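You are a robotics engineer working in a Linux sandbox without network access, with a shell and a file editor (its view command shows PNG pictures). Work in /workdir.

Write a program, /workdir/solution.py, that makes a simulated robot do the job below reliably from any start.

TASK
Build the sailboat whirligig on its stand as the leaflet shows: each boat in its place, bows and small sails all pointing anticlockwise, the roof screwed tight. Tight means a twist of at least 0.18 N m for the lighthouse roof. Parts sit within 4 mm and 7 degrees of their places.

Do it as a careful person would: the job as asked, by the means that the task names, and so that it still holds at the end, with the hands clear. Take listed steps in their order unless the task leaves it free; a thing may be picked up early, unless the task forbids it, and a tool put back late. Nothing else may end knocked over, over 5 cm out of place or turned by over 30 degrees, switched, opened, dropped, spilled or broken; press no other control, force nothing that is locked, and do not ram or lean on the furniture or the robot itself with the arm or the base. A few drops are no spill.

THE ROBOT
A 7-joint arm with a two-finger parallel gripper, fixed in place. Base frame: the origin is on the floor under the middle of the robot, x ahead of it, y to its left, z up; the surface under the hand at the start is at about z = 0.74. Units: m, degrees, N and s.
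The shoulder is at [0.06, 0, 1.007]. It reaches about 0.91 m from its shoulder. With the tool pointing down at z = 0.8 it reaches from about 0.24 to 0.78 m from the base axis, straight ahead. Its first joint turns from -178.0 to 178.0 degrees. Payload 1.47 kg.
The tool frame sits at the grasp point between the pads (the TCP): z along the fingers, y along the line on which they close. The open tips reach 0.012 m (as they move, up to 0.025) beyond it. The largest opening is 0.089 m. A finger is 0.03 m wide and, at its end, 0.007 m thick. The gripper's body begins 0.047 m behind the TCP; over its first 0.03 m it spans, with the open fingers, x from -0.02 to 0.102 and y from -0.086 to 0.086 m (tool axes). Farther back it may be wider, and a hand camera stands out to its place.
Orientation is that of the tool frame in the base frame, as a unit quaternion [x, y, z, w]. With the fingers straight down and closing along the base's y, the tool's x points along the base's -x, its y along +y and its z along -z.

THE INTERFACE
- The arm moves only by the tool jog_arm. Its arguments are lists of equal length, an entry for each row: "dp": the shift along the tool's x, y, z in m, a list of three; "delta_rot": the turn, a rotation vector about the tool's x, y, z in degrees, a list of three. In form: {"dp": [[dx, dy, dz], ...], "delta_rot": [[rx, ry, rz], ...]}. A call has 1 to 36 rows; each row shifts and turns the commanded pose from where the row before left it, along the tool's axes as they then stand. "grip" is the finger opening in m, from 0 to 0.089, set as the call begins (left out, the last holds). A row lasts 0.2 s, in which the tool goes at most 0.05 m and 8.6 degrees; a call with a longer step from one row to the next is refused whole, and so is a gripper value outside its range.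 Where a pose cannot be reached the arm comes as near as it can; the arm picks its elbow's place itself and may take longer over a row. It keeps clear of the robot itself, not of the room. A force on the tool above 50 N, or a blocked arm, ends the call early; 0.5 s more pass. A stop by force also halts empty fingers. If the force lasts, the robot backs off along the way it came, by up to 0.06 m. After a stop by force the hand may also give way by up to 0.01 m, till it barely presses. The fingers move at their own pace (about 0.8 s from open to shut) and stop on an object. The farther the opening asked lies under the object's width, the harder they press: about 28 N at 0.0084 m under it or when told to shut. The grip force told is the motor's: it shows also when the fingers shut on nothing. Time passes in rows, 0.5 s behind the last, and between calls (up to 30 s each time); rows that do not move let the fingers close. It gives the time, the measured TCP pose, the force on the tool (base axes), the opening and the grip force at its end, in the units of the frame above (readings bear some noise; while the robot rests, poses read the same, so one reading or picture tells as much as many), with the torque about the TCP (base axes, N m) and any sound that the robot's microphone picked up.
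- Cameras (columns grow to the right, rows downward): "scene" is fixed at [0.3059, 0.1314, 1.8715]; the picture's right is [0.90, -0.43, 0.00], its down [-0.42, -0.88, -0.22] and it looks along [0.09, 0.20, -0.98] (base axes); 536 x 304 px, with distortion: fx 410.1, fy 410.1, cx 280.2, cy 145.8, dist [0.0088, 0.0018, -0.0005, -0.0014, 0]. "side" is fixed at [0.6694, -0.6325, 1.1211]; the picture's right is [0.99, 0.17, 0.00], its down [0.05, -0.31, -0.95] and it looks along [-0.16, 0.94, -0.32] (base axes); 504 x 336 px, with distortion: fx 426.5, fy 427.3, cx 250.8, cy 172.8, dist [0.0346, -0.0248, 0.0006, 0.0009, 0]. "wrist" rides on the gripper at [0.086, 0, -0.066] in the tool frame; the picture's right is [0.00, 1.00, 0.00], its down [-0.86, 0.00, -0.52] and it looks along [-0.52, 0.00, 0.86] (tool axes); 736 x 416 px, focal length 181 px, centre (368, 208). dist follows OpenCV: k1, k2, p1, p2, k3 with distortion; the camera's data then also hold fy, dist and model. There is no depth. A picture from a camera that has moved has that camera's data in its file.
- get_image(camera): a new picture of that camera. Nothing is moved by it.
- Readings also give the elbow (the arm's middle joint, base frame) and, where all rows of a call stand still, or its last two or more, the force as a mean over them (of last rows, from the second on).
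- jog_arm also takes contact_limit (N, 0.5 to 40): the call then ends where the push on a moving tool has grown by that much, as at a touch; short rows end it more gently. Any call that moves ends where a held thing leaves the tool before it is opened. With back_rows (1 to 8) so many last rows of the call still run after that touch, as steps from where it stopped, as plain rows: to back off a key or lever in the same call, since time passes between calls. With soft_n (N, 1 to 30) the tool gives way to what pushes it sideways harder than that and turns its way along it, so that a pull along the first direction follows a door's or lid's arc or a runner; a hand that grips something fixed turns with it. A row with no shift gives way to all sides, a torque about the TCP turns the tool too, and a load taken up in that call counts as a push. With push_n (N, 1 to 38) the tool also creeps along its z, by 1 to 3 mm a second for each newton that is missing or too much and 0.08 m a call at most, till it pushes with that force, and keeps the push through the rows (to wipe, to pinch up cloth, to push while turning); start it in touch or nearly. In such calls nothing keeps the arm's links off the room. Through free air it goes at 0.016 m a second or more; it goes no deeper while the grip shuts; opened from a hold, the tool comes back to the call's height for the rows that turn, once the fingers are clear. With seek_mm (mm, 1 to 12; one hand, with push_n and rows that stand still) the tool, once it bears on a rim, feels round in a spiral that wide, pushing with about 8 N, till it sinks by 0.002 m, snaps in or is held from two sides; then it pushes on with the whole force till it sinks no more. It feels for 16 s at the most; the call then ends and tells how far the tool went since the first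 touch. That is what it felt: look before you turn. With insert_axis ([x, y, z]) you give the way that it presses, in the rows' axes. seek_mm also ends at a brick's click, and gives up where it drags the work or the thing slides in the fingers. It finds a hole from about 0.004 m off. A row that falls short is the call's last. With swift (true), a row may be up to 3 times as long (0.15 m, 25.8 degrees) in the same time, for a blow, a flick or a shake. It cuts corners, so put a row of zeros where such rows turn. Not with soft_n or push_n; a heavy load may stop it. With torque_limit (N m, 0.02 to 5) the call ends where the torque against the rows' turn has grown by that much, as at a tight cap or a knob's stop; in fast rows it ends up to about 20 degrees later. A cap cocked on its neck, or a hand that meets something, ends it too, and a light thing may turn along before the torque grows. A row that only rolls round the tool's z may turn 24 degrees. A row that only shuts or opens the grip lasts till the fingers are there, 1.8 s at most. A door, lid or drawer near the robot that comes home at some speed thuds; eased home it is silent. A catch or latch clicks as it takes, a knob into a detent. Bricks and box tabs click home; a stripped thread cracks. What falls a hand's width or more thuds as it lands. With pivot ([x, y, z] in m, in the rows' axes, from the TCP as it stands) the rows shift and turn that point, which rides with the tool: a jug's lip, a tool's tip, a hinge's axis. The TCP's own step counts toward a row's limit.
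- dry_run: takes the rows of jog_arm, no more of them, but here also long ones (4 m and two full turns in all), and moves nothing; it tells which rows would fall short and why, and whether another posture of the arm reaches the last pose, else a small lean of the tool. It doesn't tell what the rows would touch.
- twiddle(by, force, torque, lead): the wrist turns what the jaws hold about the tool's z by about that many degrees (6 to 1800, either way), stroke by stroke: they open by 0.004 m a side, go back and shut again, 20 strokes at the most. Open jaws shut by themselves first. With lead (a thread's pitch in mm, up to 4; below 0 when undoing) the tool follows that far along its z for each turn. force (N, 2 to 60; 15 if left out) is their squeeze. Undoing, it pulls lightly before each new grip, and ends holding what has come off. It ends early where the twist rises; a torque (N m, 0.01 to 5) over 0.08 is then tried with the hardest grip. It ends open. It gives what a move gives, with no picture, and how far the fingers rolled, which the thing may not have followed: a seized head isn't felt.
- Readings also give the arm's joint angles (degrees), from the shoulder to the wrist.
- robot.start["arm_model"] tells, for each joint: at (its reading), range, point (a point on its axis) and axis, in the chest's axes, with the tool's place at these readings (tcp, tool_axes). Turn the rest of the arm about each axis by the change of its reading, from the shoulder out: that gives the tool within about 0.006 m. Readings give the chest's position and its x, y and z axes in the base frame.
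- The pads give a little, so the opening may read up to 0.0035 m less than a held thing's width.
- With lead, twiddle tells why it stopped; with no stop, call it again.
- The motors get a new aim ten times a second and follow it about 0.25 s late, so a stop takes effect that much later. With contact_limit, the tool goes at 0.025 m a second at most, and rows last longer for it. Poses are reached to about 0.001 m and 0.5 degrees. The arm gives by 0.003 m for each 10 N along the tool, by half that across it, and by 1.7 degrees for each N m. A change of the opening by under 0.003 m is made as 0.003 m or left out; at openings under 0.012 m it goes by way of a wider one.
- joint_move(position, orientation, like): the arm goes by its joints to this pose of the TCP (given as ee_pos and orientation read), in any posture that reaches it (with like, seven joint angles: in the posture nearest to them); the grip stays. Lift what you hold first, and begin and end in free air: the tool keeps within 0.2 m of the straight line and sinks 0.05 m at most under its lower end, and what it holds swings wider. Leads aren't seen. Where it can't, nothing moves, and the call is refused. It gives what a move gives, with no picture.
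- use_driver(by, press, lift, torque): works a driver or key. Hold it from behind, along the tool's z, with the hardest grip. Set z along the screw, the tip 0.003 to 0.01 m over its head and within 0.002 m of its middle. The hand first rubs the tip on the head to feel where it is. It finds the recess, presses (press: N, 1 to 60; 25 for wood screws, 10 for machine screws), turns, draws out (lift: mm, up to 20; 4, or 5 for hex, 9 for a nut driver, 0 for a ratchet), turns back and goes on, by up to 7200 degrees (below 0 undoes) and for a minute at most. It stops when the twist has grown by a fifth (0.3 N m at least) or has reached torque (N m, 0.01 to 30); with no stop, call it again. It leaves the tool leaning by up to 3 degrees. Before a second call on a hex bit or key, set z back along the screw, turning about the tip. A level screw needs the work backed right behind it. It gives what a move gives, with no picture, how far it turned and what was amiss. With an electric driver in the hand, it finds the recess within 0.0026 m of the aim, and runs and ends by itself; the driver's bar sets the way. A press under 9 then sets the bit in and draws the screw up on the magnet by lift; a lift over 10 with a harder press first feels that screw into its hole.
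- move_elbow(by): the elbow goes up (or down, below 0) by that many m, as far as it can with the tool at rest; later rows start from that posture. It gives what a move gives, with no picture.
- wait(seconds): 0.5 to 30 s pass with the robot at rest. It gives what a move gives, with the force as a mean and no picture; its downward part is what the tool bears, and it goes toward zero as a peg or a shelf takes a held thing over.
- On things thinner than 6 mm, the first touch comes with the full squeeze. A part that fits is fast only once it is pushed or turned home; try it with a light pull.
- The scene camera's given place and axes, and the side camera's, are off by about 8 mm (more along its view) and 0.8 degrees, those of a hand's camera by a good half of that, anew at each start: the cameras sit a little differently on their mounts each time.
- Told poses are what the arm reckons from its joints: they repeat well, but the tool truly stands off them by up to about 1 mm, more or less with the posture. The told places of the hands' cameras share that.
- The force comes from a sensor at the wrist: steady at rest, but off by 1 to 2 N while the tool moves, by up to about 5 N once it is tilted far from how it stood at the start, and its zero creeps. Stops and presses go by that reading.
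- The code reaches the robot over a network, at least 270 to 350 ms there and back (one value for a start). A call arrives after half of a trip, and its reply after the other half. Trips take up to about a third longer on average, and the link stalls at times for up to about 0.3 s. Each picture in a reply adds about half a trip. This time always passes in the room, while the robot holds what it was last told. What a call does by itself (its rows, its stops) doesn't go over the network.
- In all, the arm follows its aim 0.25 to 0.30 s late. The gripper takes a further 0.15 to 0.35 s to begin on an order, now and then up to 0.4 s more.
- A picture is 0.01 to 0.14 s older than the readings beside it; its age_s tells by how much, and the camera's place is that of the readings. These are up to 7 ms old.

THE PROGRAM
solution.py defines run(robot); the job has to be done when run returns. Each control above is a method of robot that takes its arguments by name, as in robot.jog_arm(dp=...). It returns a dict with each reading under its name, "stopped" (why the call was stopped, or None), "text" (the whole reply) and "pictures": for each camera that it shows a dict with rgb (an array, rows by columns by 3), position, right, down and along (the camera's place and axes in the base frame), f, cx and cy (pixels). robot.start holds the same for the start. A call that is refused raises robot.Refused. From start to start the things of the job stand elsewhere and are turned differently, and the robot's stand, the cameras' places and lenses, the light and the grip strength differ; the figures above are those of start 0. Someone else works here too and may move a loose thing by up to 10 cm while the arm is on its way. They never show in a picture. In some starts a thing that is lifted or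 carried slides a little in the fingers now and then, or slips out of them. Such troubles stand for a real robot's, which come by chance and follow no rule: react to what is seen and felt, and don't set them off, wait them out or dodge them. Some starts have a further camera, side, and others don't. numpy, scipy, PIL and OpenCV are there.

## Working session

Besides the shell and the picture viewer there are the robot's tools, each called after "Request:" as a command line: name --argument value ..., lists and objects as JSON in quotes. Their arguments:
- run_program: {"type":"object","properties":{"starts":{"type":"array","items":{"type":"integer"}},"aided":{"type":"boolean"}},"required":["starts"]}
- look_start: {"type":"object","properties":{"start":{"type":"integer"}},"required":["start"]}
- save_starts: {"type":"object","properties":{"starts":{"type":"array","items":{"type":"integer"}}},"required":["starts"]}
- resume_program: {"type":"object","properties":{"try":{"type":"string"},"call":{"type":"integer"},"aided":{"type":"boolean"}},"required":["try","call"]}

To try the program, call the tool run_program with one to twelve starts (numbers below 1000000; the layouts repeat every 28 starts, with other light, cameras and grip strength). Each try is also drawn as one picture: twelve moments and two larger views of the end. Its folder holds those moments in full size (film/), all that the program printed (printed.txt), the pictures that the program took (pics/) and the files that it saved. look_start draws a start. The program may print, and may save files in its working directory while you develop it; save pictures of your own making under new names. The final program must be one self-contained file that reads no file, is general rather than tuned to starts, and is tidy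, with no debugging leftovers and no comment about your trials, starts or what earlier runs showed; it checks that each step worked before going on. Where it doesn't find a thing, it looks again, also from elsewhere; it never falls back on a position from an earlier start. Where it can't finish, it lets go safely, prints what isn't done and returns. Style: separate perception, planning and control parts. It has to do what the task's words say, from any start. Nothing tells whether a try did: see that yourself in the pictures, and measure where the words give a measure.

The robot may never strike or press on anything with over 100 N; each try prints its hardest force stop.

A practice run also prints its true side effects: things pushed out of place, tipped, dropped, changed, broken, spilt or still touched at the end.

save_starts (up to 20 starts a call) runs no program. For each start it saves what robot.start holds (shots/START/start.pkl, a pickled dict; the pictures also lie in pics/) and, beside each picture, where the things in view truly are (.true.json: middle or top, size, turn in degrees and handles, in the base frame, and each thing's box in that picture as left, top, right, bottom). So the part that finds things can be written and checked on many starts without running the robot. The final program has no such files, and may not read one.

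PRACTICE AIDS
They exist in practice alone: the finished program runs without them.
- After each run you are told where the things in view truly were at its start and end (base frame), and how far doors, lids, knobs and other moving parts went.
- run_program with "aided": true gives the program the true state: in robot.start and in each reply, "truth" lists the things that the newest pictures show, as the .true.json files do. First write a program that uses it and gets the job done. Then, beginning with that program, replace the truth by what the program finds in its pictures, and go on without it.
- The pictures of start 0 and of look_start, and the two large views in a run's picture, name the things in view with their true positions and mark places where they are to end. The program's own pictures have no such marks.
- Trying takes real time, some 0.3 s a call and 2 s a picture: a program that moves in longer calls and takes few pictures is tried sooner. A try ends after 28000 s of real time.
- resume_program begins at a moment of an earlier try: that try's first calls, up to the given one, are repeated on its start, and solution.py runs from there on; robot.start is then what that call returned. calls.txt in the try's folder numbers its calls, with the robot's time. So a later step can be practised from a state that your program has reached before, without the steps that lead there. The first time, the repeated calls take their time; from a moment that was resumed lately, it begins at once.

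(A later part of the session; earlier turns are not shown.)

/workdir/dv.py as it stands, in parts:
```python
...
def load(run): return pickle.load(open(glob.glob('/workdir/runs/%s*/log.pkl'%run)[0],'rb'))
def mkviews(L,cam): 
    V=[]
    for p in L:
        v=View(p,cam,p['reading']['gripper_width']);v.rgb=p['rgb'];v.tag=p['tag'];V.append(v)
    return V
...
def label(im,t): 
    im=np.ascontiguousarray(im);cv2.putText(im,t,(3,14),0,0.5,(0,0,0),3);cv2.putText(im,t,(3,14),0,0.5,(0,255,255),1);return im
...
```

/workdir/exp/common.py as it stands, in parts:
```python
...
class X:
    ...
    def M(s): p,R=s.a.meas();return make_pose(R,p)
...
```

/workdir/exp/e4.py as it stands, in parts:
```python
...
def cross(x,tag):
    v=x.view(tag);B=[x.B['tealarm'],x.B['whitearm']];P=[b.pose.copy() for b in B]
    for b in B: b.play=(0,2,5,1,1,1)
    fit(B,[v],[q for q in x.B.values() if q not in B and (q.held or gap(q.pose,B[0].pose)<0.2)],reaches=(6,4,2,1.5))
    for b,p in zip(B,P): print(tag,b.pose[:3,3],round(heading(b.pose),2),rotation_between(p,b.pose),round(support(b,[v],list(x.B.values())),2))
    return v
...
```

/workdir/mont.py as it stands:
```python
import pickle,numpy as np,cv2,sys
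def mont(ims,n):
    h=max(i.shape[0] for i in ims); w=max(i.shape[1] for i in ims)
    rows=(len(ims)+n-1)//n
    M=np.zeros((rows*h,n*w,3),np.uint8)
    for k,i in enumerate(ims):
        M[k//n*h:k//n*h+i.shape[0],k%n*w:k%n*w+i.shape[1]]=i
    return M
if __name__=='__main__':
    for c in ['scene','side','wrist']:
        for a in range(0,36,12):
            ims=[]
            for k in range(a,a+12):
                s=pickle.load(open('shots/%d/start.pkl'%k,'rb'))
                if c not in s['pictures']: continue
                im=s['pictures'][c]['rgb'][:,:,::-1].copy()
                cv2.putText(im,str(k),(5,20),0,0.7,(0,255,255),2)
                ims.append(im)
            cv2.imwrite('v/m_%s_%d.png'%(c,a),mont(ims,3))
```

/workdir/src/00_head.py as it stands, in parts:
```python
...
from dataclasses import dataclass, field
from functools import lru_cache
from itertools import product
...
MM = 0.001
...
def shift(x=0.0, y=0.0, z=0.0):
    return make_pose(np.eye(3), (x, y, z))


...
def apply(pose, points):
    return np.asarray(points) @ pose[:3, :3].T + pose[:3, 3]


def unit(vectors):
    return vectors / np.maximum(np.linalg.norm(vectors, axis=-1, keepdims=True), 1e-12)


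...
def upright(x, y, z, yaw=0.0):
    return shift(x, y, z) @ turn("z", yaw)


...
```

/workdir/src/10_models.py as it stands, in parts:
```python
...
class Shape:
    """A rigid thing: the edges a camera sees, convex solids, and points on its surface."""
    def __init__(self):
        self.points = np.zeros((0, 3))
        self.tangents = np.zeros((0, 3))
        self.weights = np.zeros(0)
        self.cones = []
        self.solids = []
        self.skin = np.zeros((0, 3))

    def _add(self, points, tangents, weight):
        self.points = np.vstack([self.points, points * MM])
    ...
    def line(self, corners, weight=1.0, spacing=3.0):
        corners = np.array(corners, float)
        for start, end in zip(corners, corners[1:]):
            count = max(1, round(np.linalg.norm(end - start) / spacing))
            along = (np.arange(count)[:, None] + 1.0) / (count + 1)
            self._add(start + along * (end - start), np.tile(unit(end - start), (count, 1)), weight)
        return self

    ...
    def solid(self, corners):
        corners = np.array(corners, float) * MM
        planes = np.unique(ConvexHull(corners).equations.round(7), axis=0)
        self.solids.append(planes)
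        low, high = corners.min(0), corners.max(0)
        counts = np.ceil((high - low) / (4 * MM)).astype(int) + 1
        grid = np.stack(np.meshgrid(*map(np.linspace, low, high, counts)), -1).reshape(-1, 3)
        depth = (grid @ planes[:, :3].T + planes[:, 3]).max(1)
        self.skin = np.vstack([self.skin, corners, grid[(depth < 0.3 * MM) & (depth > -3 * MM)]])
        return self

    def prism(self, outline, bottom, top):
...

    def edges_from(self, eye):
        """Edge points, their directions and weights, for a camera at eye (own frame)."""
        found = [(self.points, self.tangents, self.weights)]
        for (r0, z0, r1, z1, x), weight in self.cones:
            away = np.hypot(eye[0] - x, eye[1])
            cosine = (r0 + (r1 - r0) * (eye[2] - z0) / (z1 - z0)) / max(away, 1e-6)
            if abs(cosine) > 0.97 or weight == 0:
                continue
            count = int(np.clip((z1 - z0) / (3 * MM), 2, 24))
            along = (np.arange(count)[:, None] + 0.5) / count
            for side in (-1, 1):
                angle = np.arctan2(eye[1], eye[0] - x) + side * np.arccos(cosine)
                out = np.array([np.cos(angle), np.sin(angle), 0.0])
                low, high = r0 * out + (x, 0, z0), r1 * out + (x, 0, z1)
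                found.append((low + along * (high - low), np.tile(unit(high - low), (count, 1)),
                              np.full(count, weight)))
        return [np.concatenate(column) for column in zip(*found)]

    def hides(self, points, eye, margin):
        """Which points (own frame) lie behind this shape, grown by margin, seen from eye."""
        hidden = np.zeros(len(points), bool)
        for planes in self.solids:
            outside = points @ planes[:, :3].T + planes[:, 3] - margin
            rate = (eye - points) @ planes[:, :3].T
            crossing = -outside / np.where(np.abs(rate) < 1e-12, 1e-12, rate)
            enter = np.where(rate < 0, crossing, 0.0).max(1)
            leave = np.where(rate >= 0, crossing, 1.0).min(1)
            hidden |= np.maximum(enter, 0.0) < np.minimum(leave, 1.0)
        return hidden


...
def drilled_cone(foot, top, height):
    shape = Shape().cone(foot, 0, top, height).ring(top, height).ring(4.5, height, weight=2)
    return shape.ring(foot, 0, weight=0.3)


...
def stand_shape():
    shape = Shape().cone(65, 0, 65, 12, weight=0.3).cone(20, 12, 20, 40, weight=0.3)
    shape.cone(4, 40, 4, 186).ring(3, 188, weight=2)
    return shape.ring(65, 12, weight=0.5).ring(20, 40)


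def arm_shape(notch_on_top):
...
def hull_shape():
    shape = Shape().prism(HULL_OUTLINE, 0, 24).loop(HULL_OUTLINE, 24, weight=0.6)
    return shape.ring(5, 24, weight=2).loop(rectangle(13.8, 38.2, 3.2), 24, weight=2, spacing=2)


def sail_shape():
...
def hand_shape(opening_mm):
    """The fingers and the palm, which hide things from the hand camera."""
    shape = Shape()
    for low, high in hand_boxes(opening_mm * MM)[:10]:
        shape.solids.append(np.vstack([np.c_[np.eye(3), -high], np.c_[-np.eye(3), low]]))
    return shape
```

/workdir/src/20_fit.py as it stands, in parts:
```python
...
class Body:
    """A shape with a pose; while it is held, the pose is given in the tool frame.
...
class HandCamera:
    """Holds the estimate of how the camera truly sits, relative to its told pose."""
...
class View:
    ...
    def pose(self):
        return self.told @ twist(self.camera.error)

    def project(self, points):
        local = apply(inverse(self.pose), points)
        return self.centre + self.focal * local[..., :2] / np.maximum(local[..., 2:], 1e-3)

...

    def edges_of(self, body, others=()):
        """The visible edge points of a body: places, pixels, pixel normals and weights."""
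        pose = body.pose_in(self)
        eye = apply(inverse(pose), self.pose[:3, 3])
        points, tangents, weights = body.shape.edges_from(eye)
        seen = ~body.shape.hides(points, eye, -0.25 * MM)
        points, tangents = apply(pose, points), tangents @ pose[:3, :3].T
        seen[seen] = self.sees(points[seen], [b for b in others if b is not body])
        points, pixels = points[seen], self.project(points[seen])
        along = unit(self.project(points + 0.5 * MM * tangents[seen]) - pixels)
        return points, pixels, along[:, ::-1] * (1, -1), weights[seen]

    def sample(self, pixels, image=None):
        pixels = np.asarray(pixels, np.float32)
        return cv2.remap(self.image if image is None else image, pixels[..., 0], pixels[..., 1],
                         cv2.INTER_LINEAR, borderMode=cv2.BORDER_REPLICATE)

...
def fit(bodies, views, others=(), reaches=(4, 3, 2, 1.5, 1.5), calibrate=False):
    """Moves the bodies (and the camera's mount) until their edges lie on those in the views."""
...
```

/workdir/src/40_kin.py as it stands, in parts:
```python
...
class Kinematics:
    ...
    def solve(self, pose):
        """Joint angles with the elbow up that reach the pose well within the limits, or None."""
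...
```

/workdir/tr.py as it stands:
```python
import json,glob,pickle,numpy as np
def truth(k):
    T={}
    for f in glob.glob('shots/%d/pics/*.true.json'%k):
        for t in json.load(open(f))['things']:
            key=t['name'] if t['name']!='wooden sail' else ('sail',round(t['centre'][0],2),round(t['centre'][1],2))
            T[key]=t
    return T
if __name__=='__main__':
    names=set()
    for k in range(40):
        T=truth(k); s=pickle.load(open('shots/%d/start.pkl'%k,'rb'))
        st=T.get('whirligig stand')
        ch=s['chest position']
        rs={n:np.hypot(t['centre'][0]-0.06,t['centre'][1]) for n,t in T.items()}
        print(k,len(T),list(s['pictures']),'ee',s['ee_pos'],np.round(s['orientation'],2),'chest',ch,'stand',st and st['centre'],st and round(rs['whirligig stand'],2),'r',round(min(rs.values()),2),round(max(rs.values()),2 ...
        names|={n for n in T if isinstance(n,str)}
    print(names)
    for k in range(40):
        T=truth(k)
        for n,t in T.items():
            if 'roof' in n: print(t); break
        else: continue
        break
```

Request:
run_program --starts '[0,2,9,11,14,20]' --aided true

```text
start 0: the program ran to its end; ended at 43 s after 24 calls; force stops 0; side effects: none; picture: runs/016_start0/film.png
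truly, at the start (base frame, m): whirligig stand middle [0.353, 0.349, 0.834], turned 103.0 degrees; brass bearing disc middle [0.769, 0.212, 0.744], turned 129.0 degrees; teal cross arm middle [0.339, 0.521, 0.756], turned -134.0 degrees; white cross arm middle [0.261, 0.567, 0.756], turned 45.0 degrees; red boat hull middle [0.709, -0.058, 0.752], turned 119.0 degrees; wooden sail middle [0.108, 0.525, 0.81], turned -31.0 degrees; blue boat hull middle [0.629, 0.05, 0.752], turned -75.0 degrees; wooden sail middle [0.144, 0.585, 0.81], turned -31.0 degrees; orange boat hull middle [0.474, 0.256, 0.752], turned -135.0 degrees; wooden sail middle [0.18, 0.645, 0.81], turned -31.0 degrees; green boat hull middle [0.456, 0.134, 0.752], turned 34.0 degrees; wooden sail middle [0.217, 0.705, 0.81], turned -31.0 degrees; white tower piece middle [0.566, 0.195, 0.762], turned -94.0 degrees; black tower piece middle [0.857, 0.093, 0.757], turned 14.0 degrees; gallery disc middle [0.537, 0.107, 0.744], turned -138.0 degrees; lantern bead middle [0.673, 0.164, 0.751], turned 123.0 degrees
truly, at the end (base frame, m): whirligig stand middle [0.353, 0.349, 0.834], turned 103.0 degrees; brass bearing disc middle [0.769, 0.212, 0.744], turned 129.0 degrees; teal cross arm middle [0.339, 0.521, 0.756], turned -134.0 degrees; white cross arm middle [0.261, 0.567, 0.756], turned 45.0 degrees; red boat hull middle [0.709, -0.058, 0.752], turned 119.0 degrees; wooden sail middle [0.108, 0.525, 0.81], turned -31.0 degrees; blue boat hull middle [0.629, 0.05, 0.752], turned -75.0 degrees; wooden sail middle [0.144, 0.585, 0.81], turned -31.0 degrees; orange boat hull middle [0.474, 0.256, 0.752], turned -135.0 degrees; wooden sail middle [0.18, 0.645, 0.81], turned -31.0 degrees;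 green boat hull middle [0.456, 0.134, 0.752], turned 34.0 degrees; wooden sail middle [0.217, 0.705, 0.81], turned -31.0 degrees; white tower piece middle [0.566, 0.195, 0.762], turned -94.0 degrees; black tower piece middle [0.857, 0.093, 0.757], turned 14.0 degrees; gallery disc middle [0.537, 0.107, 0.744], turned -138.0 degrees; lantern bead middle [0.673, 0.164, 0.751], turned 123.0 degrees

start 2: the program ran to its end; ended at 44 s after 24 calls; force stops 0; side effects: none; picture: runs/016_start2/film.png
truly, at the start (base frame, m): whirligig stand middle [0.594, -0.017, 0.834], turned 18.0 degrees; brass bearing disc middle [0.514, -0.618, 0.744], turned 89.0 degrees; teal cross arm middle [0.52, 0.098, 0.756], turned 0.0 degrees; white cross arm middle [0.529, 0.151, 0.756], turned 0.0 degrees; red boat hull middle [0.386, -0.256, 0.752], turned 91.0 degrees; wooden sail middle [0.424, 0.272, 0.81], turned -78.0 degrees; blue boat hull middle [0.409, -0.598, 0.752], turned 49.0 degrees; wooden sail middle [0.493, 0.286, 0.81], turned -78.0 degrees; orange boat hull middle [0.449, -0.46, 0.752], turned -158.0 degrees; wooden sail middle [0.561, 0.301, 0.81], turned -78.0 degrees; green boat hull middle [0.592, -0.326, 0.752], turned 122.0 degrees; wooden sail middle [0.629, 0.316, 0.81], turned -78.0 degrees; white tower piece middle [0.609, -0.483, 0.762], turned -53.0 degrees; black tower piece middle [0.759, -0.304, 0.757], turned 56.0 degrees; gallery disc middle [0.54, -0.165, 0.744], turned -169.0 degrees; lantern bead middle [0.318, -0.359, 0.751], turned 27.0 degrees
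truly, at the end (base frame, m): whirligig stand middle [0.594, -0.017, 0.834], turned 18.0 degrees; brass bearing disc middle [0.514, -0.618, 0.744], turned 89.0 degrees; teal cross arm middle [0.52, 0.098, 0.756], turned 0.0 degrees; white cross arm middle [0.529, 0.151, 0.756], turned 0.0 degrees; red boat hull middle [0.386, -0.256, 0.752], turned 91.0 degrees; wooden sail middle [0.424, 0.272, 0.81], turned -78.0 degrees; blue boat hull middle [0.409, -0.598, 0.752], turned 49.0 degrees; wooden sail middle [0.493, 0.286, 0.81], turned -78.0 degrees; orange boat hull middle [0.449, -0.46, 0.752], turned -158.0 degrees; wooden sail middle [0.561, 0.301, 0.81], turned -78.0 degrees; green boat hull middle [0.592, -0.326, 0.752], turned 122.0 degrees; wooden sail middle [0.629, 0.316, 0.81], turned -78.0 degrees; white tower piece middle [0.609, -0.483, 0.762], turned -53.0 degrees; black tower piece middle [0.759, -0.304, 0.757], turned 56.0 degrees; gallery disc middle [0.54, -0.165, 0.744], turned -169.0 degrees; lantern bead middle [0.318, -0.359, 0.751], turned 27.0 degrees

start 9: the program ran to its end; ended at 44 s after 24 calls; force stops 0; side effects: none; picture: runs/016_start9/film.png
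truly, at the start (base frame, m): whirligig stand middle [0.315, 0.274, 0.834], turned -72.0 degrees; brass bearing disc middle [0.781, 0.378, 0.744], turned -143.0 degrees; teal cross arm middle [0.166, 0.585, 0.756], turned 45.0 degrees; white cross arm middle [0.289, 0.555, 0.756], turned 51.0 degrees; red boat hull middle [0.492, 0.392, 0.752], turned 44.0 degrees; wooden sail middle [0.045, 0.603, 0.81], turned -26.0 degrees; blue boat hull middle [0.469, 0.105, 0.752], turned -57.0 degrees; wooden sail middle [0.076, 0.666, 0.81], turned -26.0 degrees; orange boat hull middle [0.346, 0.485, 0.752], turned 36.0 degrees; wooden sail middle [0.107, 0.729, 0.81], turned -26.0 degrees; green boat hull middle [0.538, 0.217, 0.752], turned -47.0 degrees; wooden sail middle [0.138, 0.791, 0.81], turned -26.0 degrees; white tower piece middle [0.657, 0.137, 0.762], turned -10.0 degrees; black tower piece middle [0.606, 0.269, 0.757], turned -133.0 degrees; gallery disc middle [0.603, 0.396, 0.744], turned 54.0 degrees; lantern bead middle [0.502, 0.499, 0.751], turned 70.0 degrees
truly, at the end (base frame, m): whirligig stand middle [0.315, 0.274, 0.834], turned -72.0 degrees; brass bearing disc middle [0.781, 0.378, 0.744], turned -143.0 degrees; teal cross arm middle [0.166, 0.585, 0.756], turned 45.0 degrees; white cross arm middle [0.289, 0.555, 0.756], turned 51.0 degrees; red boat hull middle [0.492, 0.392, 0.752], turned 44.0 degrees; wooden sail middle [0.045, 0.603, 0.81], turned -26.0 degrees; blue boat hull middle [0.469, 0.105, 0.752], turned -57.0 degrees; wooden sail middle [0.076, 0.666, 0.81], turned -26.0 degrees; orange boat hull middle [0.346, 0.485, 0.752], turned 36.0 degrees; wooden sail middle [0.107, 0.729, 0.81], turned -26.0 degrees; green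 boat hull middle [0.538, 0.217, 0.752], turned -47.0 degrees; wooden sail middle [0.138, 0.791, 0.81], turned -26.0 degrees; white tower piece middle [0.657, 0.137, 0.762], turned -10.0 degrees; black tower piece middle [0.606, 0.269, 0.757], turned -133.0 degrees; gallery disc middle [0.603, 0.396, 0.744], turned 54.0 degrees; lantern bead middle [0.502, 0.499, 0.751], turned 70.0 degrees

start 11: the program ran to its end; ended at 42 s after 24 calls; force stops 0; side effects: none; picture: runs/016_start11/film.png
truly, at the start (base frame, m): whirligig stand middle [0.513, 0.459, 0.834], turned -144.0 degrees; brass bearing disc middle [0.778, 0.258, 0.744], turned -141.0 degrees; teal cross arm middle [0.349, 0.539, 0.756], turned 53.0 degrees; white cross arm middle [0.213, 0.357, 0.756], turned -30.0 degrees; red boat hull middle [0.423, 0.338, 0.752], turned -85.0 degrees; wooden sail middle [0.056, 0.506, 0.81], turned -48.0 degrees; blue boat hull middle [0.684, -0.143, 0.752], turned -157.0 degrees; wooden sail middle [0.108, 0.552, 0.81], turned -48.0 degrees; orange boat hull middle [0.628, 0.137, 0.752], turned -79.0 degrees; wooden sail middle [0.161, 0.599, 0.81], turned -48.0 degrees; green boat hull middle [0.621, -0.011, 0.752], turned 121.0 degrees; wooden sail middle [0.213, 0.646, 0.81], turned -48.0 degrees; white tower piece middle [0.539, 0.306, 0.762], turned 133.0 degrees; black tower piece middle [0.783, -0.081, 0.757], turned 6.0 degrees; gallery disc middle [0.742, 0.093, 0.744], turned -170.0 degrees; lantern bead middle [0.652, 0.341, 0.751], turned -176.0 degrees
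truly, at the end (base frame, m): whirligig stand middle [0.513, 0.459, 0.834], turned -144.0 degrees; brass bearing disc middle [0.778, 0.258, 0.744], turned -141.0 degrees; teal cross arm middle [0.349, 0.539, 0.756], turned 53.0 degrees; white cross arm middle [0.213, 0.357, 0.756], turned -30.0 degrees; red boat hull middle [0.423, 0.338, 0.752], turned -85.0 degrees; wooden sail middle [0.056, 0.506, 0.81], turned -48.0 degrees; blue boat hull middle [0.684, -0.143, 0.752], turned -157.0 degrees; wooden sail middle [0.108, 0.552, 0.81], turned -48.0 degrees; orange boat hull middle [0.628, 0.137, 0.752], turned -79.0 degrees; wooden sail middle [0.161, 0.599, 0.81], turned -48.0 degrees; green boat hull middle [0.621, -0.011, 0.752], turned 121.0 degrees; wooden sail middle [0.213, 0.646, 0.81], turned -48.0 degrees; white tower piece middle [0.539, 0.306, 0.762], turned 133.0 degrees; black tower piece middle [0.783, -0.081, 0.757], turned 6.0 degrees; gallery disc middle [0.742, 0.093, 0.744], turned -170.0 degrees; lantern bead middle [0.652, 0.341, 0.751], turned -176.0 degrees

start 14: the program ran to its end; ended at 43 s after 24 calls; force stops 0; side effects: none; picture: runs/016_start14/film.png
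truly, at the start (base frame, m): whirligig stand middle [0.516, 0.104, 0.834], turned 6.0 degrees; brass bearing disc middle [0.441, -0.036, 0.744], turned 106.0 degrees; teal cross arm middle [0.506, 0.226, 0.756], turned -7.0 degrees; white cross arm middle [0.424, 0.301, 0.756], turned -2.0 degrees; red boat hull middle [0.348, 0.057, 0.752], turned -169.0 degrees; wooden sail middle [0.395, 0.424, 0.81], turned -85.0 degrees; blue boat hull middle [0.511, -0.443, 0.752], turned 174.0 degrees; wooden sail middle [0.465, 0.43, 0.81], turned -85.0 degrees; orange boat hull middle [0.415, -0.188, 0.752], turned 171.0 degrees; wooden sail middle [0.535, 0.437, 0.81], turned -85.0 degrees; green boat hull middle [0.348, -0.381, 0.752], turned 173.0 degrees; wooden sail middle [0.604, 0.443, 0.81], turned -85.0 degrees; white tower piece middle [0.595, -0.04, 0.762], turned -108.0 degrees; black tower piece middle [0.622, -0.194, 0.757], turned -9.0 degrees; gallery disc middle [0.296, -0.235, 0.744], turned -52.0 degrees; lantern bead middle [0.712, -0.339, 0.751], turned -87.0 degrees
truly, at the end (base frame, m): whirligig stand middle [0.516, 0.104, 0.834], turned 6.0 degrees; brass bearing disc middle [0.441, -0.036, 0.744], turned 106.0 degrees; teal cross arm middle [0.506, 0.226, 0.756], turned -7.0 degrees; white cross arm middle [0.424, 0.301, 0.756], turned -2.0 degrees; red boat hull middle [0.348, 0.057, 0.752], turned -169.0 degrees; wooden sail middle [0.395, 0.424, 0.81], turned -85.0 degrees; blue boat hull middle [0.511, -0.443, 0.752], turned 174.0 degrees; wooden sail middle [0.465, 0.43, 0.81], turned -85.0 degrees; orange boat hull middle [0.415, -0.188, 0.752], turned 171.0 degrees; wooden sail middle [0.535, 0.437, 0.81], turned -85.0 degrees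; green boat hull middle [0.348, -0.381, 0.752], turned 173.0 degrees; wooden sail middle [0.604, 0.443, 0.81], turned -85.0 degrees; white tower piece middle [0.595, -0.04, 0.762], turned -108.0 degrees; black tower piece middle [0.622, -0.194, 0.757], turned -9.0 degrees; gallery disc middle [0.296, -0.235, 0.744], turned -52.0 degrees; lantern bead middle [0.712, -0.339, 0.751], turned -87.0 degrees

start 20: the program ran to its end; ended at 44 s after 24 calls; force stops 0; side effects: none; picture: runs/016_start20/film.png
truly, at the start (base frame, m): whirligig stand middle [0.524, 0.341, 0.834], turned -48.0 degrees; brass bearing disc middle [0.741, -0.148, 0.744], turned 144.0 degrees; teal cross arm middle [0.29, 0.243, 0.756], turned -57.0 degrees; white cross arm middle [0.365, 0.479, 0.756], turned -116.0 degrees; red boat hull middle [0.584, 0.096, 0.752], turned -135.0 degrees; wooden sail middle [0.168, 0.507, 0.81], turned -39.0 degrees; blue boat hull middle [0.634, -0.032, 0.752], turned 29.0 degrees; wooden sail middle [0.213, 0.561, 0.81], turned -39.0 degrees; orange boat hull middle [0.703, 0.208, 0.752], turned -115.0 degrees; wooden sail middle [0.257, 0.615, 0.81], turned -39.0 degrees; green boat hull middle [0.731, 0.03, 0.752], turned 116.0 degrees; wooden sail middle [0.302, 0.669, 0.81], turned -39.0 degrees; white tower piece middle [0.771, 0.134, 0.762], turned 115.0 degrees; black tower piece middle [0.517, 0.13, 0.757], turned 78.0 degrees; gallery disc middle [0.844, -0.061, 0.744], turned -175.0 degrees; lantern bead middle [0.85, 0.183, 0.751], turned -70.0 degrees
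truly, at the end (base frame, m): whirligig stand middle [0.524, 0.341, 0.834], turned -48.0 degrees; brass bearing disc middle [0.741, -0.148, 0.744], turned 144.0 degrees; teal cross arm middle [0.29, 0.243, 0.756], turned -57.0 degrees; white cross arm middle [0.365, 0.479, 0.756], turned -116.0 degrees; red boat hull middle [0.584, 0.096, 0.752], turned -135.0 degrees; wooden sail middle [0.168, 0.507, 0.81], turned -39.0 degrees; blue boat hull middle [0.634, -0.032, 0.752], turned 29.0 degrees; wooden sail middle [0.213, 0.561, 0.81], turned -39.0 degrees; orange boat hull middle [0.703, 0.208, 0.752], turned -115.0 degrees; wooden sail middle [0.257, 0.615, 0.81], turned -39.0 degrees; green boat hull middle [0.731, 0.03, 0.752], turned 116.0 degrees; wooden sail middle [0.302, 0.669, 0.81], turned -39.0 degrees; white tower piece middle [0.771, 0.134, 0.762], turned 115.0 degrees; black tower piece middle [0.517, 0.13, 0.757], turned 78.0 degrees; gallery disc middle [0.844, -0.061, 0.744], turned -175.0 degrees; lantern bead middle [0.85, 0.183, 0.751], turned -70.0 degrees
```

```bash
cd /workdir && cat > fuse.py <<'EOF'
from dv import *
def runs(): return sorted(glob.glob('/workdir/runs/01[56]_*'))
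def survey(d):
    L=pickle.load(open(d+'/log.pkl','rb'));return L,mkviews(L,HandCamera())
def fused(V,z,x0=-0.15,x1=1.15,y0=-0.85,y1=1.0,res=0.003):
    X,Y=np.meshgrid(np.arange(x1,x0,-res),np.arange(y1,y0,-res),indexing='ij');P=np.stack([X,Y,0*X+z],-1)
    S=[];W=[]
    for v in V:
        px=v.project(P);e=v.pose[:3,3];c=(e[2]-z)/np.linalg.norm(P-e,axis=-1)
        ok=(px>2).all(-1)&(px<v.size-3).all(-1)&((px[...,1]<235)|(np.abs(px[...,0]-368)>300))
        S.append(v.sample(px));W.append(c*ok)
    S=np.array(S);W=np.array(W);o=np.argsort(-W,0)[:3]
    S=np.take_along_axis(S,o[...,None],0);return np.median(S,0).astype(np.uint8)[...,::-1]
if __name__=='__main__':
    ims=[label(fused(survey(d)[1],0.755),d[-7:]) for d in runs()[:6]]
    cv2.imwrite('v/a.png',mont(ims,3))
EOF
python3 fuse.py
```

```text
(no output)
```

View /workdir/v/a.png

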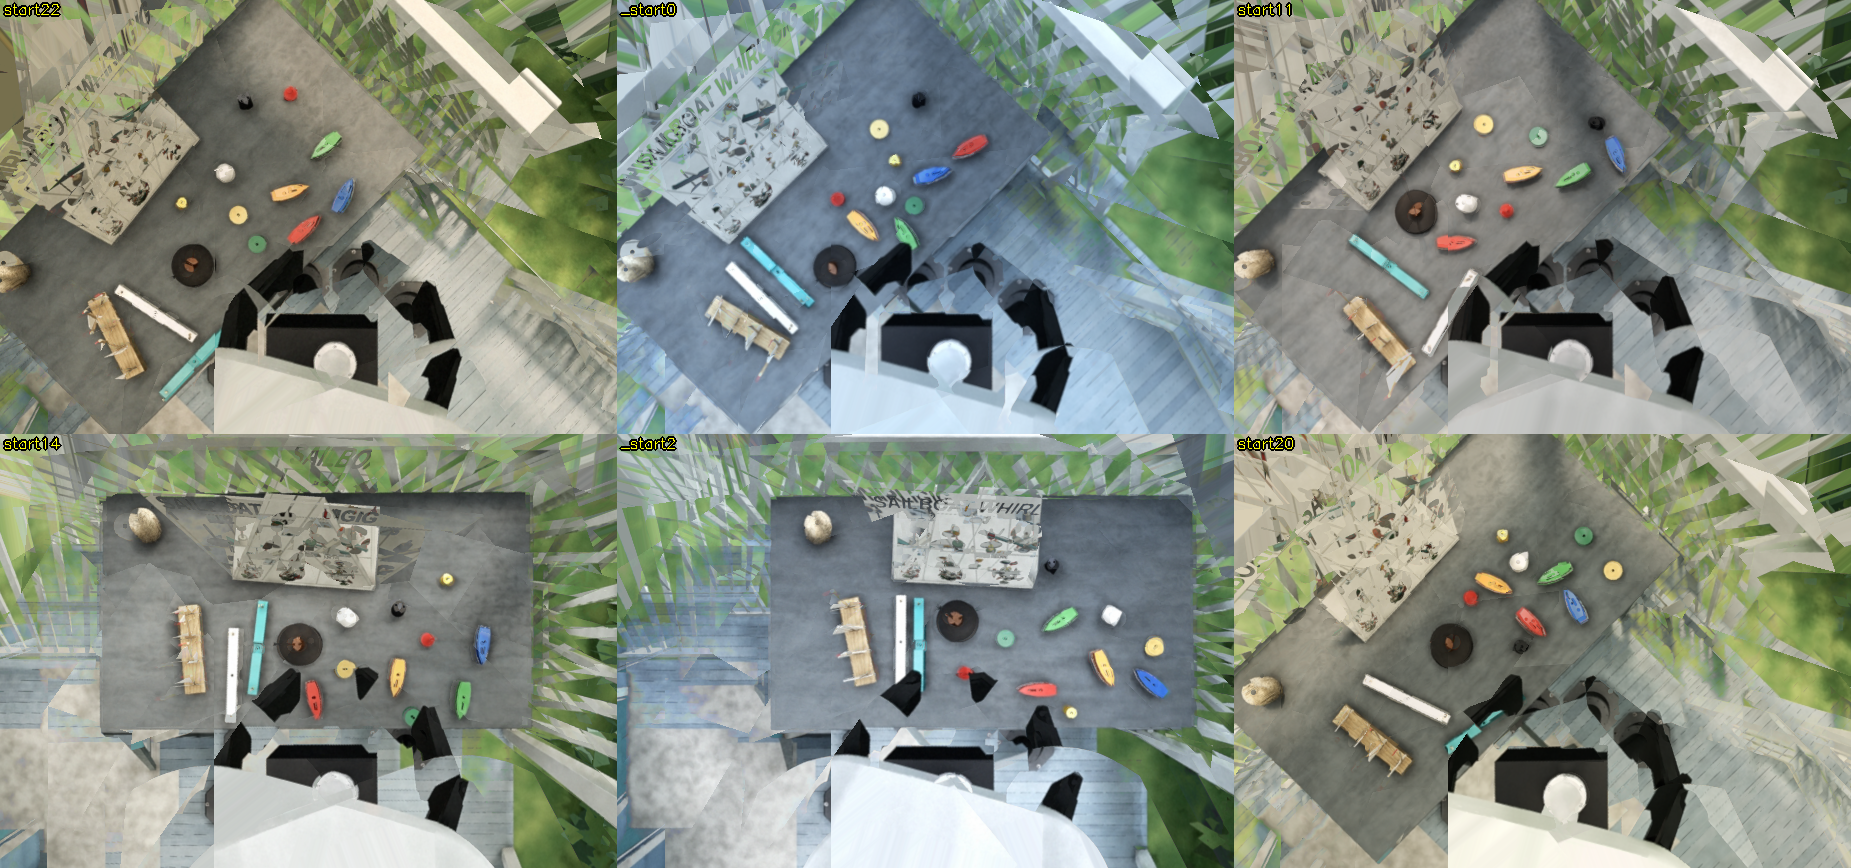

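```bash
cd /workdir && python3 -c "
from fuse import *
ims=[]
for d in (runs()[3],runs()[0]):
    V=survey(d)[1]
    for z in (0.8,0.9,1.0): ims.append(label(fused(V,z,x0=0.1,x1=1.35,y0=-1.05,y1=0.95,res=0.004),str(z)))
cv2.imwrite('v/a.png',mont(ims,3))
V=survey(runs()[3])[1]
cv2.imwrite('v/b.png',mont([V[i].rgb[:,:,::-1] for i in (0,2,8,10)],2))
"
```

```text
(no output)
```

View /workdir/v/a.png

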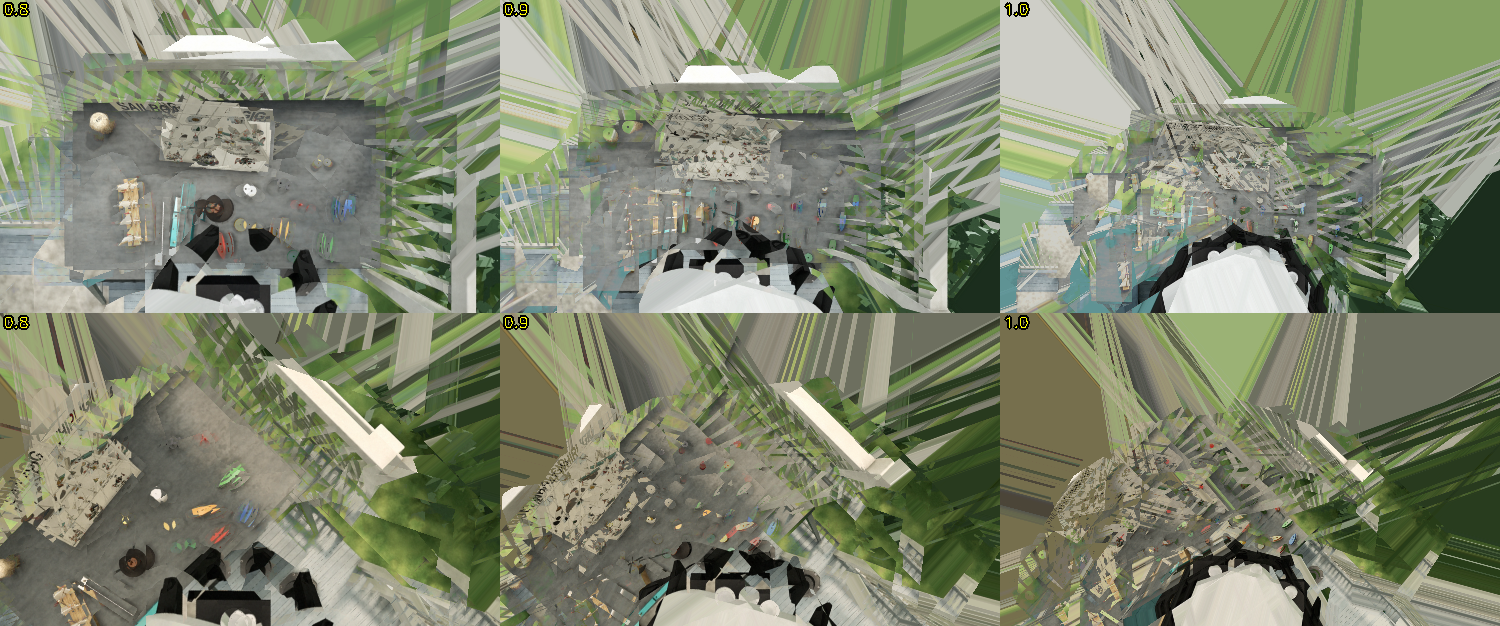

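View /workdir/v/b.png

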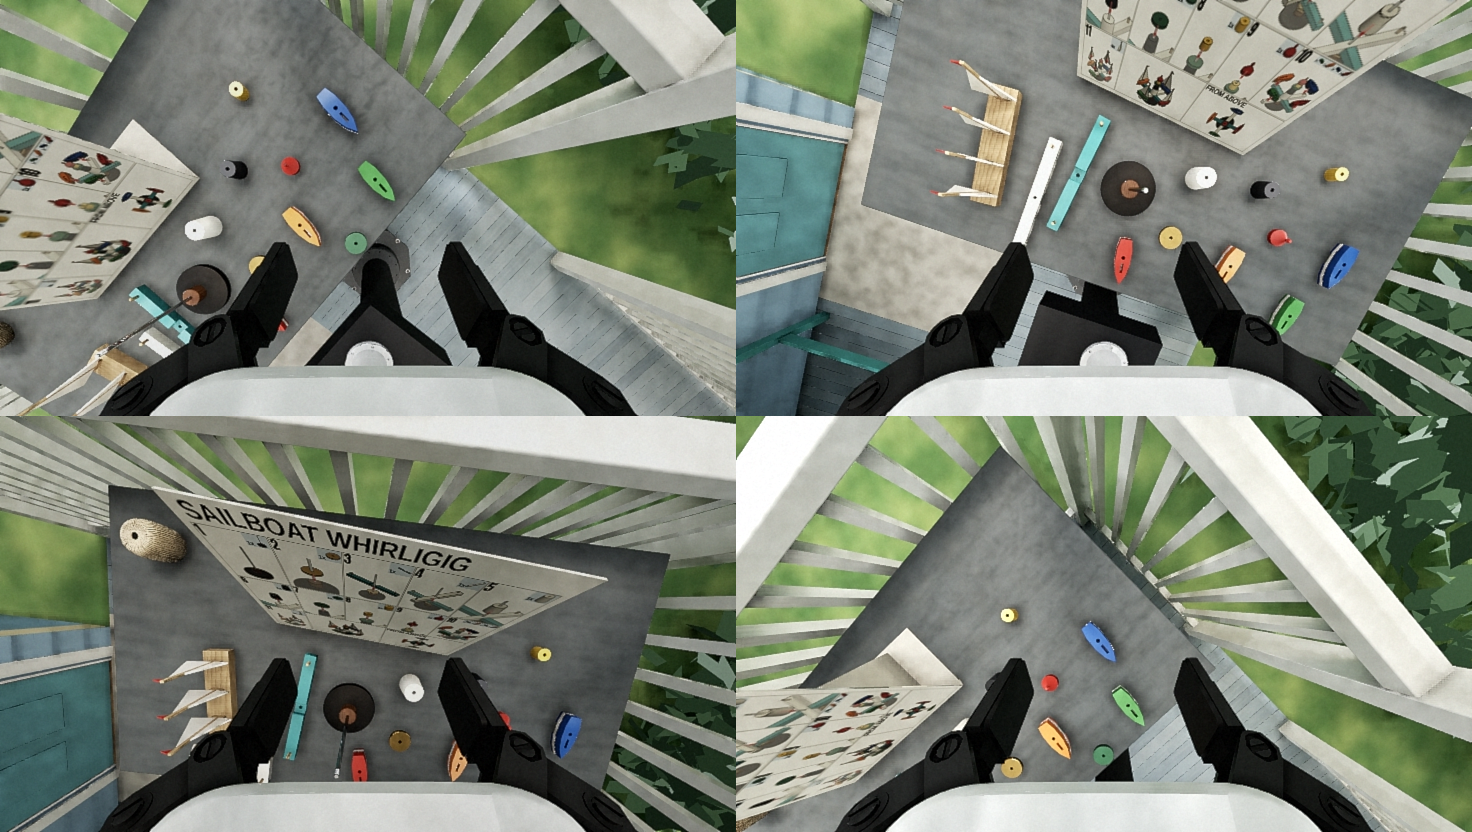

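```bash
cd /workdir && python3 - <<'EOF'
import re
s=open('src/10_models.py').read()
s=s.replace('''        self.solids = []
        self.skin = np.zeros((0, 3))
''','''        self.solids = []
        self.corners = []
        self.skin = np.zeros((0, 3))
''')
s=s.replace('''        self.solids.append(planes)
        low, high = corners.min(0), corners.max(0)
        counts = np.ceil((high - low) / (4 * MM)).astype(int) + 1
        grid = np.stack(np.meshgrid(*map(np.linspace, low, high, counts)), -1).reshape(-1, 3)
        depth = (grid @ planes[:, :3].T + planes[:, 3]).max(1)
        self.skin = np.vstack([self.skin, corners, grid[(depth < 0.3 * MM) & (depth > -3 * MM)]])
        return self
''','''        self.solids.append(planes)
        self.corners.append(corners)
        return self
''').replace('''        self.skin = np.zeros((0, 3))
''','')
s=s.replace('''    def edges_from(self, eye):''','''    @cached_property
    def boxes(self):
        """The low and the high corner of a box round each solid."""
        return np.array([(corners.min(0), corners.max(0)) for corners in self.corners])

    @cached_property
    def middle(self):
        return (self.boxes[:, 0].min(0) + self.boxes[:, 1].max(0)) / 2

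    @cached_property
    def extent(self):
        return np.linalg.norm(np.vstack(self.corners) - self.middle, axis=1).max()

    @cached_property
    def skin(self):
        """Points on the surface, some millimetres apart."""
        points, spacing = list(self.corners), max(5 * MM, self.extent / 20)
        for planes, (low, high) in zip(self.solids, self.boxes):
            counts = np.ceil((high - low) / spacing).astype(int) + 1
            grid = np.stack(np.meshgrid(*map(np.linspace, low, high, counts)), -1).reshape(-1, 3)
            depth = (grid @ planes[:, :3].T + planes[:, 3]).max(1)
            points.append(grid[(depth < 0.3 * MM) & (depth > -0.8 * spacing)])
        return np.vstack(points)

    def edges_from(self, eye):''')
s=s.replace('''        hidden = np.zeros(len(points), bool)
        for planes in self.solids:''','''        hidden = np.zeros(len(points), bool)
        if np.all(np.linalg.norm(np.cross(unit(points - eye), self.middle - eye), axis=1)
                  > self.extent + margin):
            return hidden
        for planes in self.solids:''')
s=s.replace('''        shape.solids.append(np.vstack([np.c_[np.eye(3), -high], np.c_[-np.eye(3), low]]))
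''','''        shape.solid(list(product(*zip(low / MM, high / MM))))
''')
open('src/10_models.py','w').write(s)
s=open('src/00_head.py').read()
s=s.replace('from functools import lru_cache','from functools import cached_property, lru_cache')
open('src/00_head.py','w').write(s)
s=open('src/20_fit.py').read()
s=s.replace('''    def edges_of(self, body, others=()):''','''    def silhouette(self, shape, pose, grow=0):
        """The pixels that a shape covers, grown (or shrunk) by some pixels."""
        mask = np.zeros(self.image.shape[:2], np.uint8)
        for corners in shape.corners:
            pixels = np.clip(self.project(apply(pose, corners)), -5000, 5000)
            cv2.fillConvexPoly(mask, cv2.convexHull((8 * pixels).round().astype(np.int32)), 1, shift=3)
        kernel = np.ones((2 * abs(grow) + 1,) * 2, np.uint8)
        return (cv2.dilate if grow > 0 else cv2.erode)(mask, kernel) > 0

    def edges_of(self, body, others=()):''')
open('src/20_fit.py','w').write(s)
EOF
cat > cols.py <<'EOF'
from fuse import *
import matplotlib; matplotlib.use('Agg')
EOF
python3 -c "import matplotlib; print(matplotlib.__version__)"
cat > cols.py <<'EOF'
from fuse import *
import tr
SH_={'brass bearing disc':drilled_cone(28,28,8),'white tower piece':drilled_cone(26,22,45),'black tower piece':drilled_cone(22,17,35),'gallery disc':drilled_cone(27,27,9),'lantern bead':drilled_cone(15,15,22),'whirligig stand':stand_shape(),'teal cross arm':arm_shape(True),'white cross arm':arm_shape(False),'wooden sail':sail_shape()}
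for c in ('red','blue','green','orange'): SH_[c+' boat hull']=hull_shape()
def truthbodies(k):
    B={}
    for n,t in tr.truth(k).items():
        c=t['centre'];nm=t['name']
        if nm=='wooden sail': B['sail%d'%sum('sail' in q for q in B)]=Body(SH_[nm],upright(c[0],c[1],0.746,t['yaw'])@shift(0.012))
        elif nm in SH_: B[nm]=Body(SH_[nm],upright(c[0],c[1],0.74,t['yaw'])@shift(-0.0115 if 'hull' in nm else 0))
    return B
if __name__=='__main__':
    S={}
    for d in runs():
        k=int(d.split('start')[1]);L,V=survey(d);B=truthbodies(k)
        fit([b for n,b in B.items() if 'sail' not in n and 'black' not in n][:8],V[:5:2]+V[5::2],calibrate=True,reaches=(4,3,2))
        # table samples: ring round parts
        T=[]
        for v in V:
            v.free=~v.silhouette(v.hand,v.tool,6)
            for n,b in B.items():
                e=v.pose[:3,3]-b.pose[:3,3]
                if e[2]/np.linalg.norm(e)<0.75: continue
                m=v.silhouette(b.shape,b.pose,-1)&v.free
                if n=='whirligig stand': pass
                S.setdefault((k,n[:4] if 'sail' in n else n),[]).append(v.image[m])
                T.append(v.image[v.silhouette(b.shape,b.pose,9)&~v.silhouette(b.shape,b.pose,3)&v.free])
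        S[(k,'table')]=T;t=np.median(np.vstack(T),0);print(k,'table',t,'cam',np.degrees(V[0].camera.error[:3]),V[0].camera.error[3:]*1000)
        for key in list(S):
            if key[0]==k: S[key]=np.vstack(S[key])/t
    names=sorted({n for k,n in S})
    for n in names:
        c=np.vstack([S[key] for key in S if key[1]==n]).astype(np.float32)
        h=cv2.cvtColor(c[None],cv2.COLOR_RGB2HSV)[0];h[:,0]=(h[:,0]+60)%360-60
        print('%-20s'%n,len(c),*['|'+' '.join('%6.2f'%q for q in np.percentile(h[:,i],[5,25,50,75,95])) for i in range(3)])
EOF
time python3 cols.py
```

```text
22 table [104.6525 103.5377  92.8076] cam [ 0.1119 -0.1481 -0.0378] [-3.2652 -1.829   0.4024]
0 table [ 98.7544 115.8513 134.618 ] cam [-0.2661 -0.0587 -0.1831] [ 3.3513 -3.7009  2.9454]
11 table [127.8858 126.3118 120.6176] cam [-0.0183 -0.0314  0.1741] [-3.6977  1.4893  1.1499]
14 table [119.7608 121.8754 116.7665] cam [-0.4423  0.0145  0.1932] [0.0509 1.5934 1.8799]
2 table [113.0087 123.6435 133.0957] cam [ 0.2892 -0.1786  0.0016] [ 0.4685  1.9273 -3.4738]
20 table [ 99.2605 101.4729  91.3122] cam [ 0.3283 -0.1591 -0.0481] [4.4664 4.9696 0.0905]
9 table [102.2074 111.4033 114.8479] cam [-0.0093 -0.105   0.0207] [-0.6025  0.6775  7.3594]
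black tower piece    8703 |-13.53 186.74 220.76 250.55 276.09 |  0.02   0.05   0.07   0.16   0.41 |  0.06   0.13   0.37   0.81   1.20
blue boat hull       15817 |214.46 217.71 219.23 220.55 231.02 |  0.09   0.39   0.53   0.61   0.71 |  0.74   1.35   1.67   1.86   2.07
brass bearing disc   9299 | 26.56  37.15  39.36  42.12  55.54 |  0.06   0.23   0.35   0.41   0.49 |  0.91   1.99   2.24   2.39   2.52
gallery disc         10105 |131.22 137.30 140.20 143.39 154.01 |  0.11   0.17   0.27   0.35   0.42 |  0.71   1.25   1.39   1.62   1.81
green boat hull      18648 | 89.29 109.98 114.02 118.32 125.97 |  0.10   0.18   0.31   0.38   0.45 |  0.74   1.38   1.69   1.93   2.15
lantern bead         4343 | 38.12  41.36  44.19  49.41  56.84 |  0.10   0.24   0.37   0.51   0.72 |  0.93   1.52   2.00   2.29   2.49
orange boat hull     17431 | 18.94  30.26  33.24  36.63  41.32 |  0.26   0.39   0.51   0.58   0.67 |  1.07   1.84   2.13   2.39   2.57
red boat hull        17331 |  0.88   3.71   4.56   5.11   8.16 |  0.15   0.46   0.59   0.68   0.78 |  0.83   1.47   1.86   2.13   2.31
sail                 42387 | -7.57  20.45  28.87  31.35  34.12 |  0.03   0.09   0.16   0.25   0.43 |  1.21   1.65   1.88   2.08   2.32
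table                540663 |-24.79  29.15 172.80 215.76 265.64 |  0.00   0.01   0.02   0.03   0.34 |  0.70   0.89   1.01   1.13   1.78
teal cross arm       34331 |162.40 175.69 182.57 185.11 189.41 |  0.14   0.31   0.38   0.45   0.61 |  0.67   1.54   1.79   1.92   2.05
whirligig stand      63269 |  6.15  19.14  22.62  28.94 190.61 |  0.03   0.10   0.15   0.21   0.52 |  0.24   0.35   0.42   0.54   1.29
white cross arm      39699 | -7.08  24.37  29.20 260.93 282.45 |  0.03   0.04   0.07   0.15   0.26 |  1.33   2.00   2.25   2.49   2.58
white tower piece    14783 |-31.84  15.55  27.62 251.55 281.39 |  0.02   0.04   0.07   0.13   0.25 |  1.36   1.91   2.18   2.44   2.58Traceback (most recent call last):
  File "<string>", line 1, in <module>
    import matplotlib; print(matplotlib.__version__)
    ^^^^^^^^^^^^^^^^^
ModuleNotFoundError: No module named 'matplotlib'

real	0m5.636s
user	0m7.460s
sys	0m0.186s
```

```bash
cd /workdir && cat > lf.py <<'EOF'
from cols import *
def board(w,h,lean):
    s,c=np.sin(np.radians(lean)),np.cos(np.radians(lean))
    return Shape().line([(0,-w/2,1),(0,w/2,1),(h*s,w/2,h*c),(h*s,-w/2,h*c),(0,-w/2,1)],spacing=8).solid([(x+d,y,z) for x,z in ((0,0),(h*s,h*c)) for y in (-w/2,w/2) for d in (0,2)])
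d=runs()[3];L,V=survey(d);B=truthbodies(14)
fit([b for n,b in B.items() if 'sail' not in n and 'black' not in n][:8],V[:5:2]+V[5::2],calibrate=True,reaches=(4,3,2))
def ray(v,p):
    T=v.pose;return T[:3,3],unit(T[:3,:3]@np.r_[(np.array(p)-v.centre)/v.focal,1])
def tri(obs):
    A=0;b=0
    for i,p in obs:
        o,r=ray(V[i],p);M=np.eye(3)-np.outer(r,r);A=A+M;b=b+M@o
    return np.linalg.solve(A,b)
def onz(i,p,z=0.74):
    o,r=ray(V[i],p);return o+r*(z-o[2])/r[2]
print(onz(2,(1078-736,74)),onz(2,(1243-736,154)),onz(8,(272,624-416)),onz(8,(449,655-416)),onz(0,(199,178)),onz(0,(133,120)))
cv2.imwrite('v/a.png',mont([cv2.resize(V[i].rgb[:,:,::-1],None,fx=1,fy=1) for i in (7,9)],2))
EOF
python3 lf.py
```

```text
[0.7169 0.2981 0.74  ] [ 0.6841 -0.1237  0.74  ] [0.7054 0.3124 0.74  ] [ 0.6791 -0.1279  0.74  ] [ 0.6823 -0.1178  0.74  ] [ 0.8718 -0.1317  0.74  ]
```

View /workdir/v/a.png

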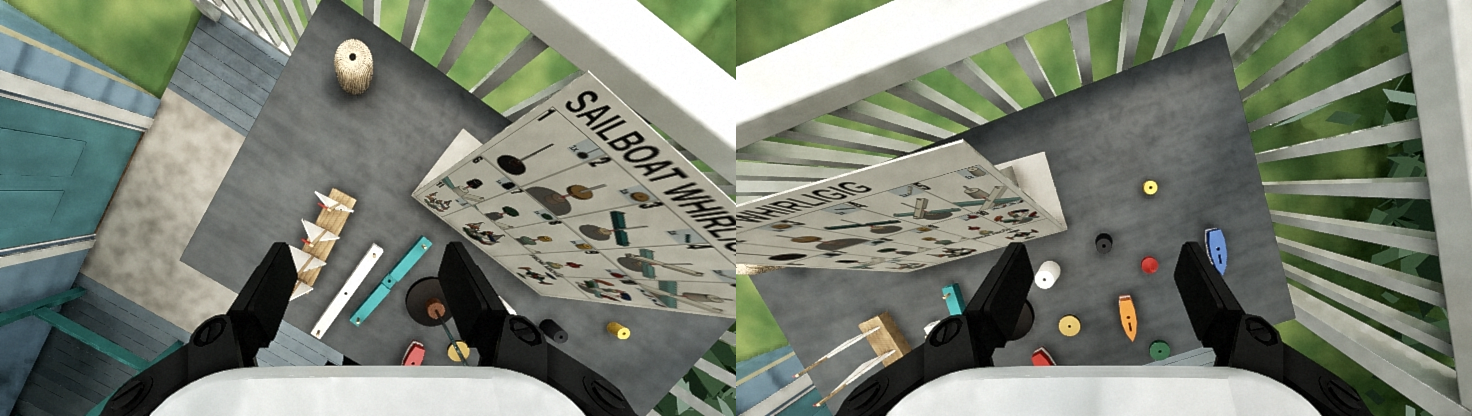

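```bash
cd /workdir && cat >> lf.py <<'EOF'
print('top L',tri([(7,(589,72)),(8,(153,488-416))]),'top R',tri([(9,(965-736,140)),(8,(606,578-416))]))
print('bot L',tri([(7,(412,194)),(2,(1078-736,74))]),'bot R',tri([(9,(1067-736,230)),(2,(1243-736,154)),(0,(199,178))]))
print('back',onz(7,(464,129)),onz(9,(1045-736,153)))
# twine
print('twine top',tri([(7,(352,57)),(8,(135,537-416))]))
EOF
python3 lf.py
```

```text
[0.7169 0.2981 0.74  ] [ 0.6841 -0.1237  0.74  ] [0.7054 0.3124 0.74  ] [ 0.6791 -0.1279  0.74  ] [ 0.6823 -0.1178  0.74  ] [ 0.8718 -0.1317  0.74  ]
top L [0.8614 0.2862 1.005 ] top R [ 0.8319 -0.1321  1.0026]
bot L [0.7155 0.2973 0.7427] bot R [ 0.6796 -0.1198  0.7457]
back [0.9049 0.28   0.74  ] [ 0.8679 -0.1345  0.74  ]
twine top [0.8576 0.5493 0.8112]
```

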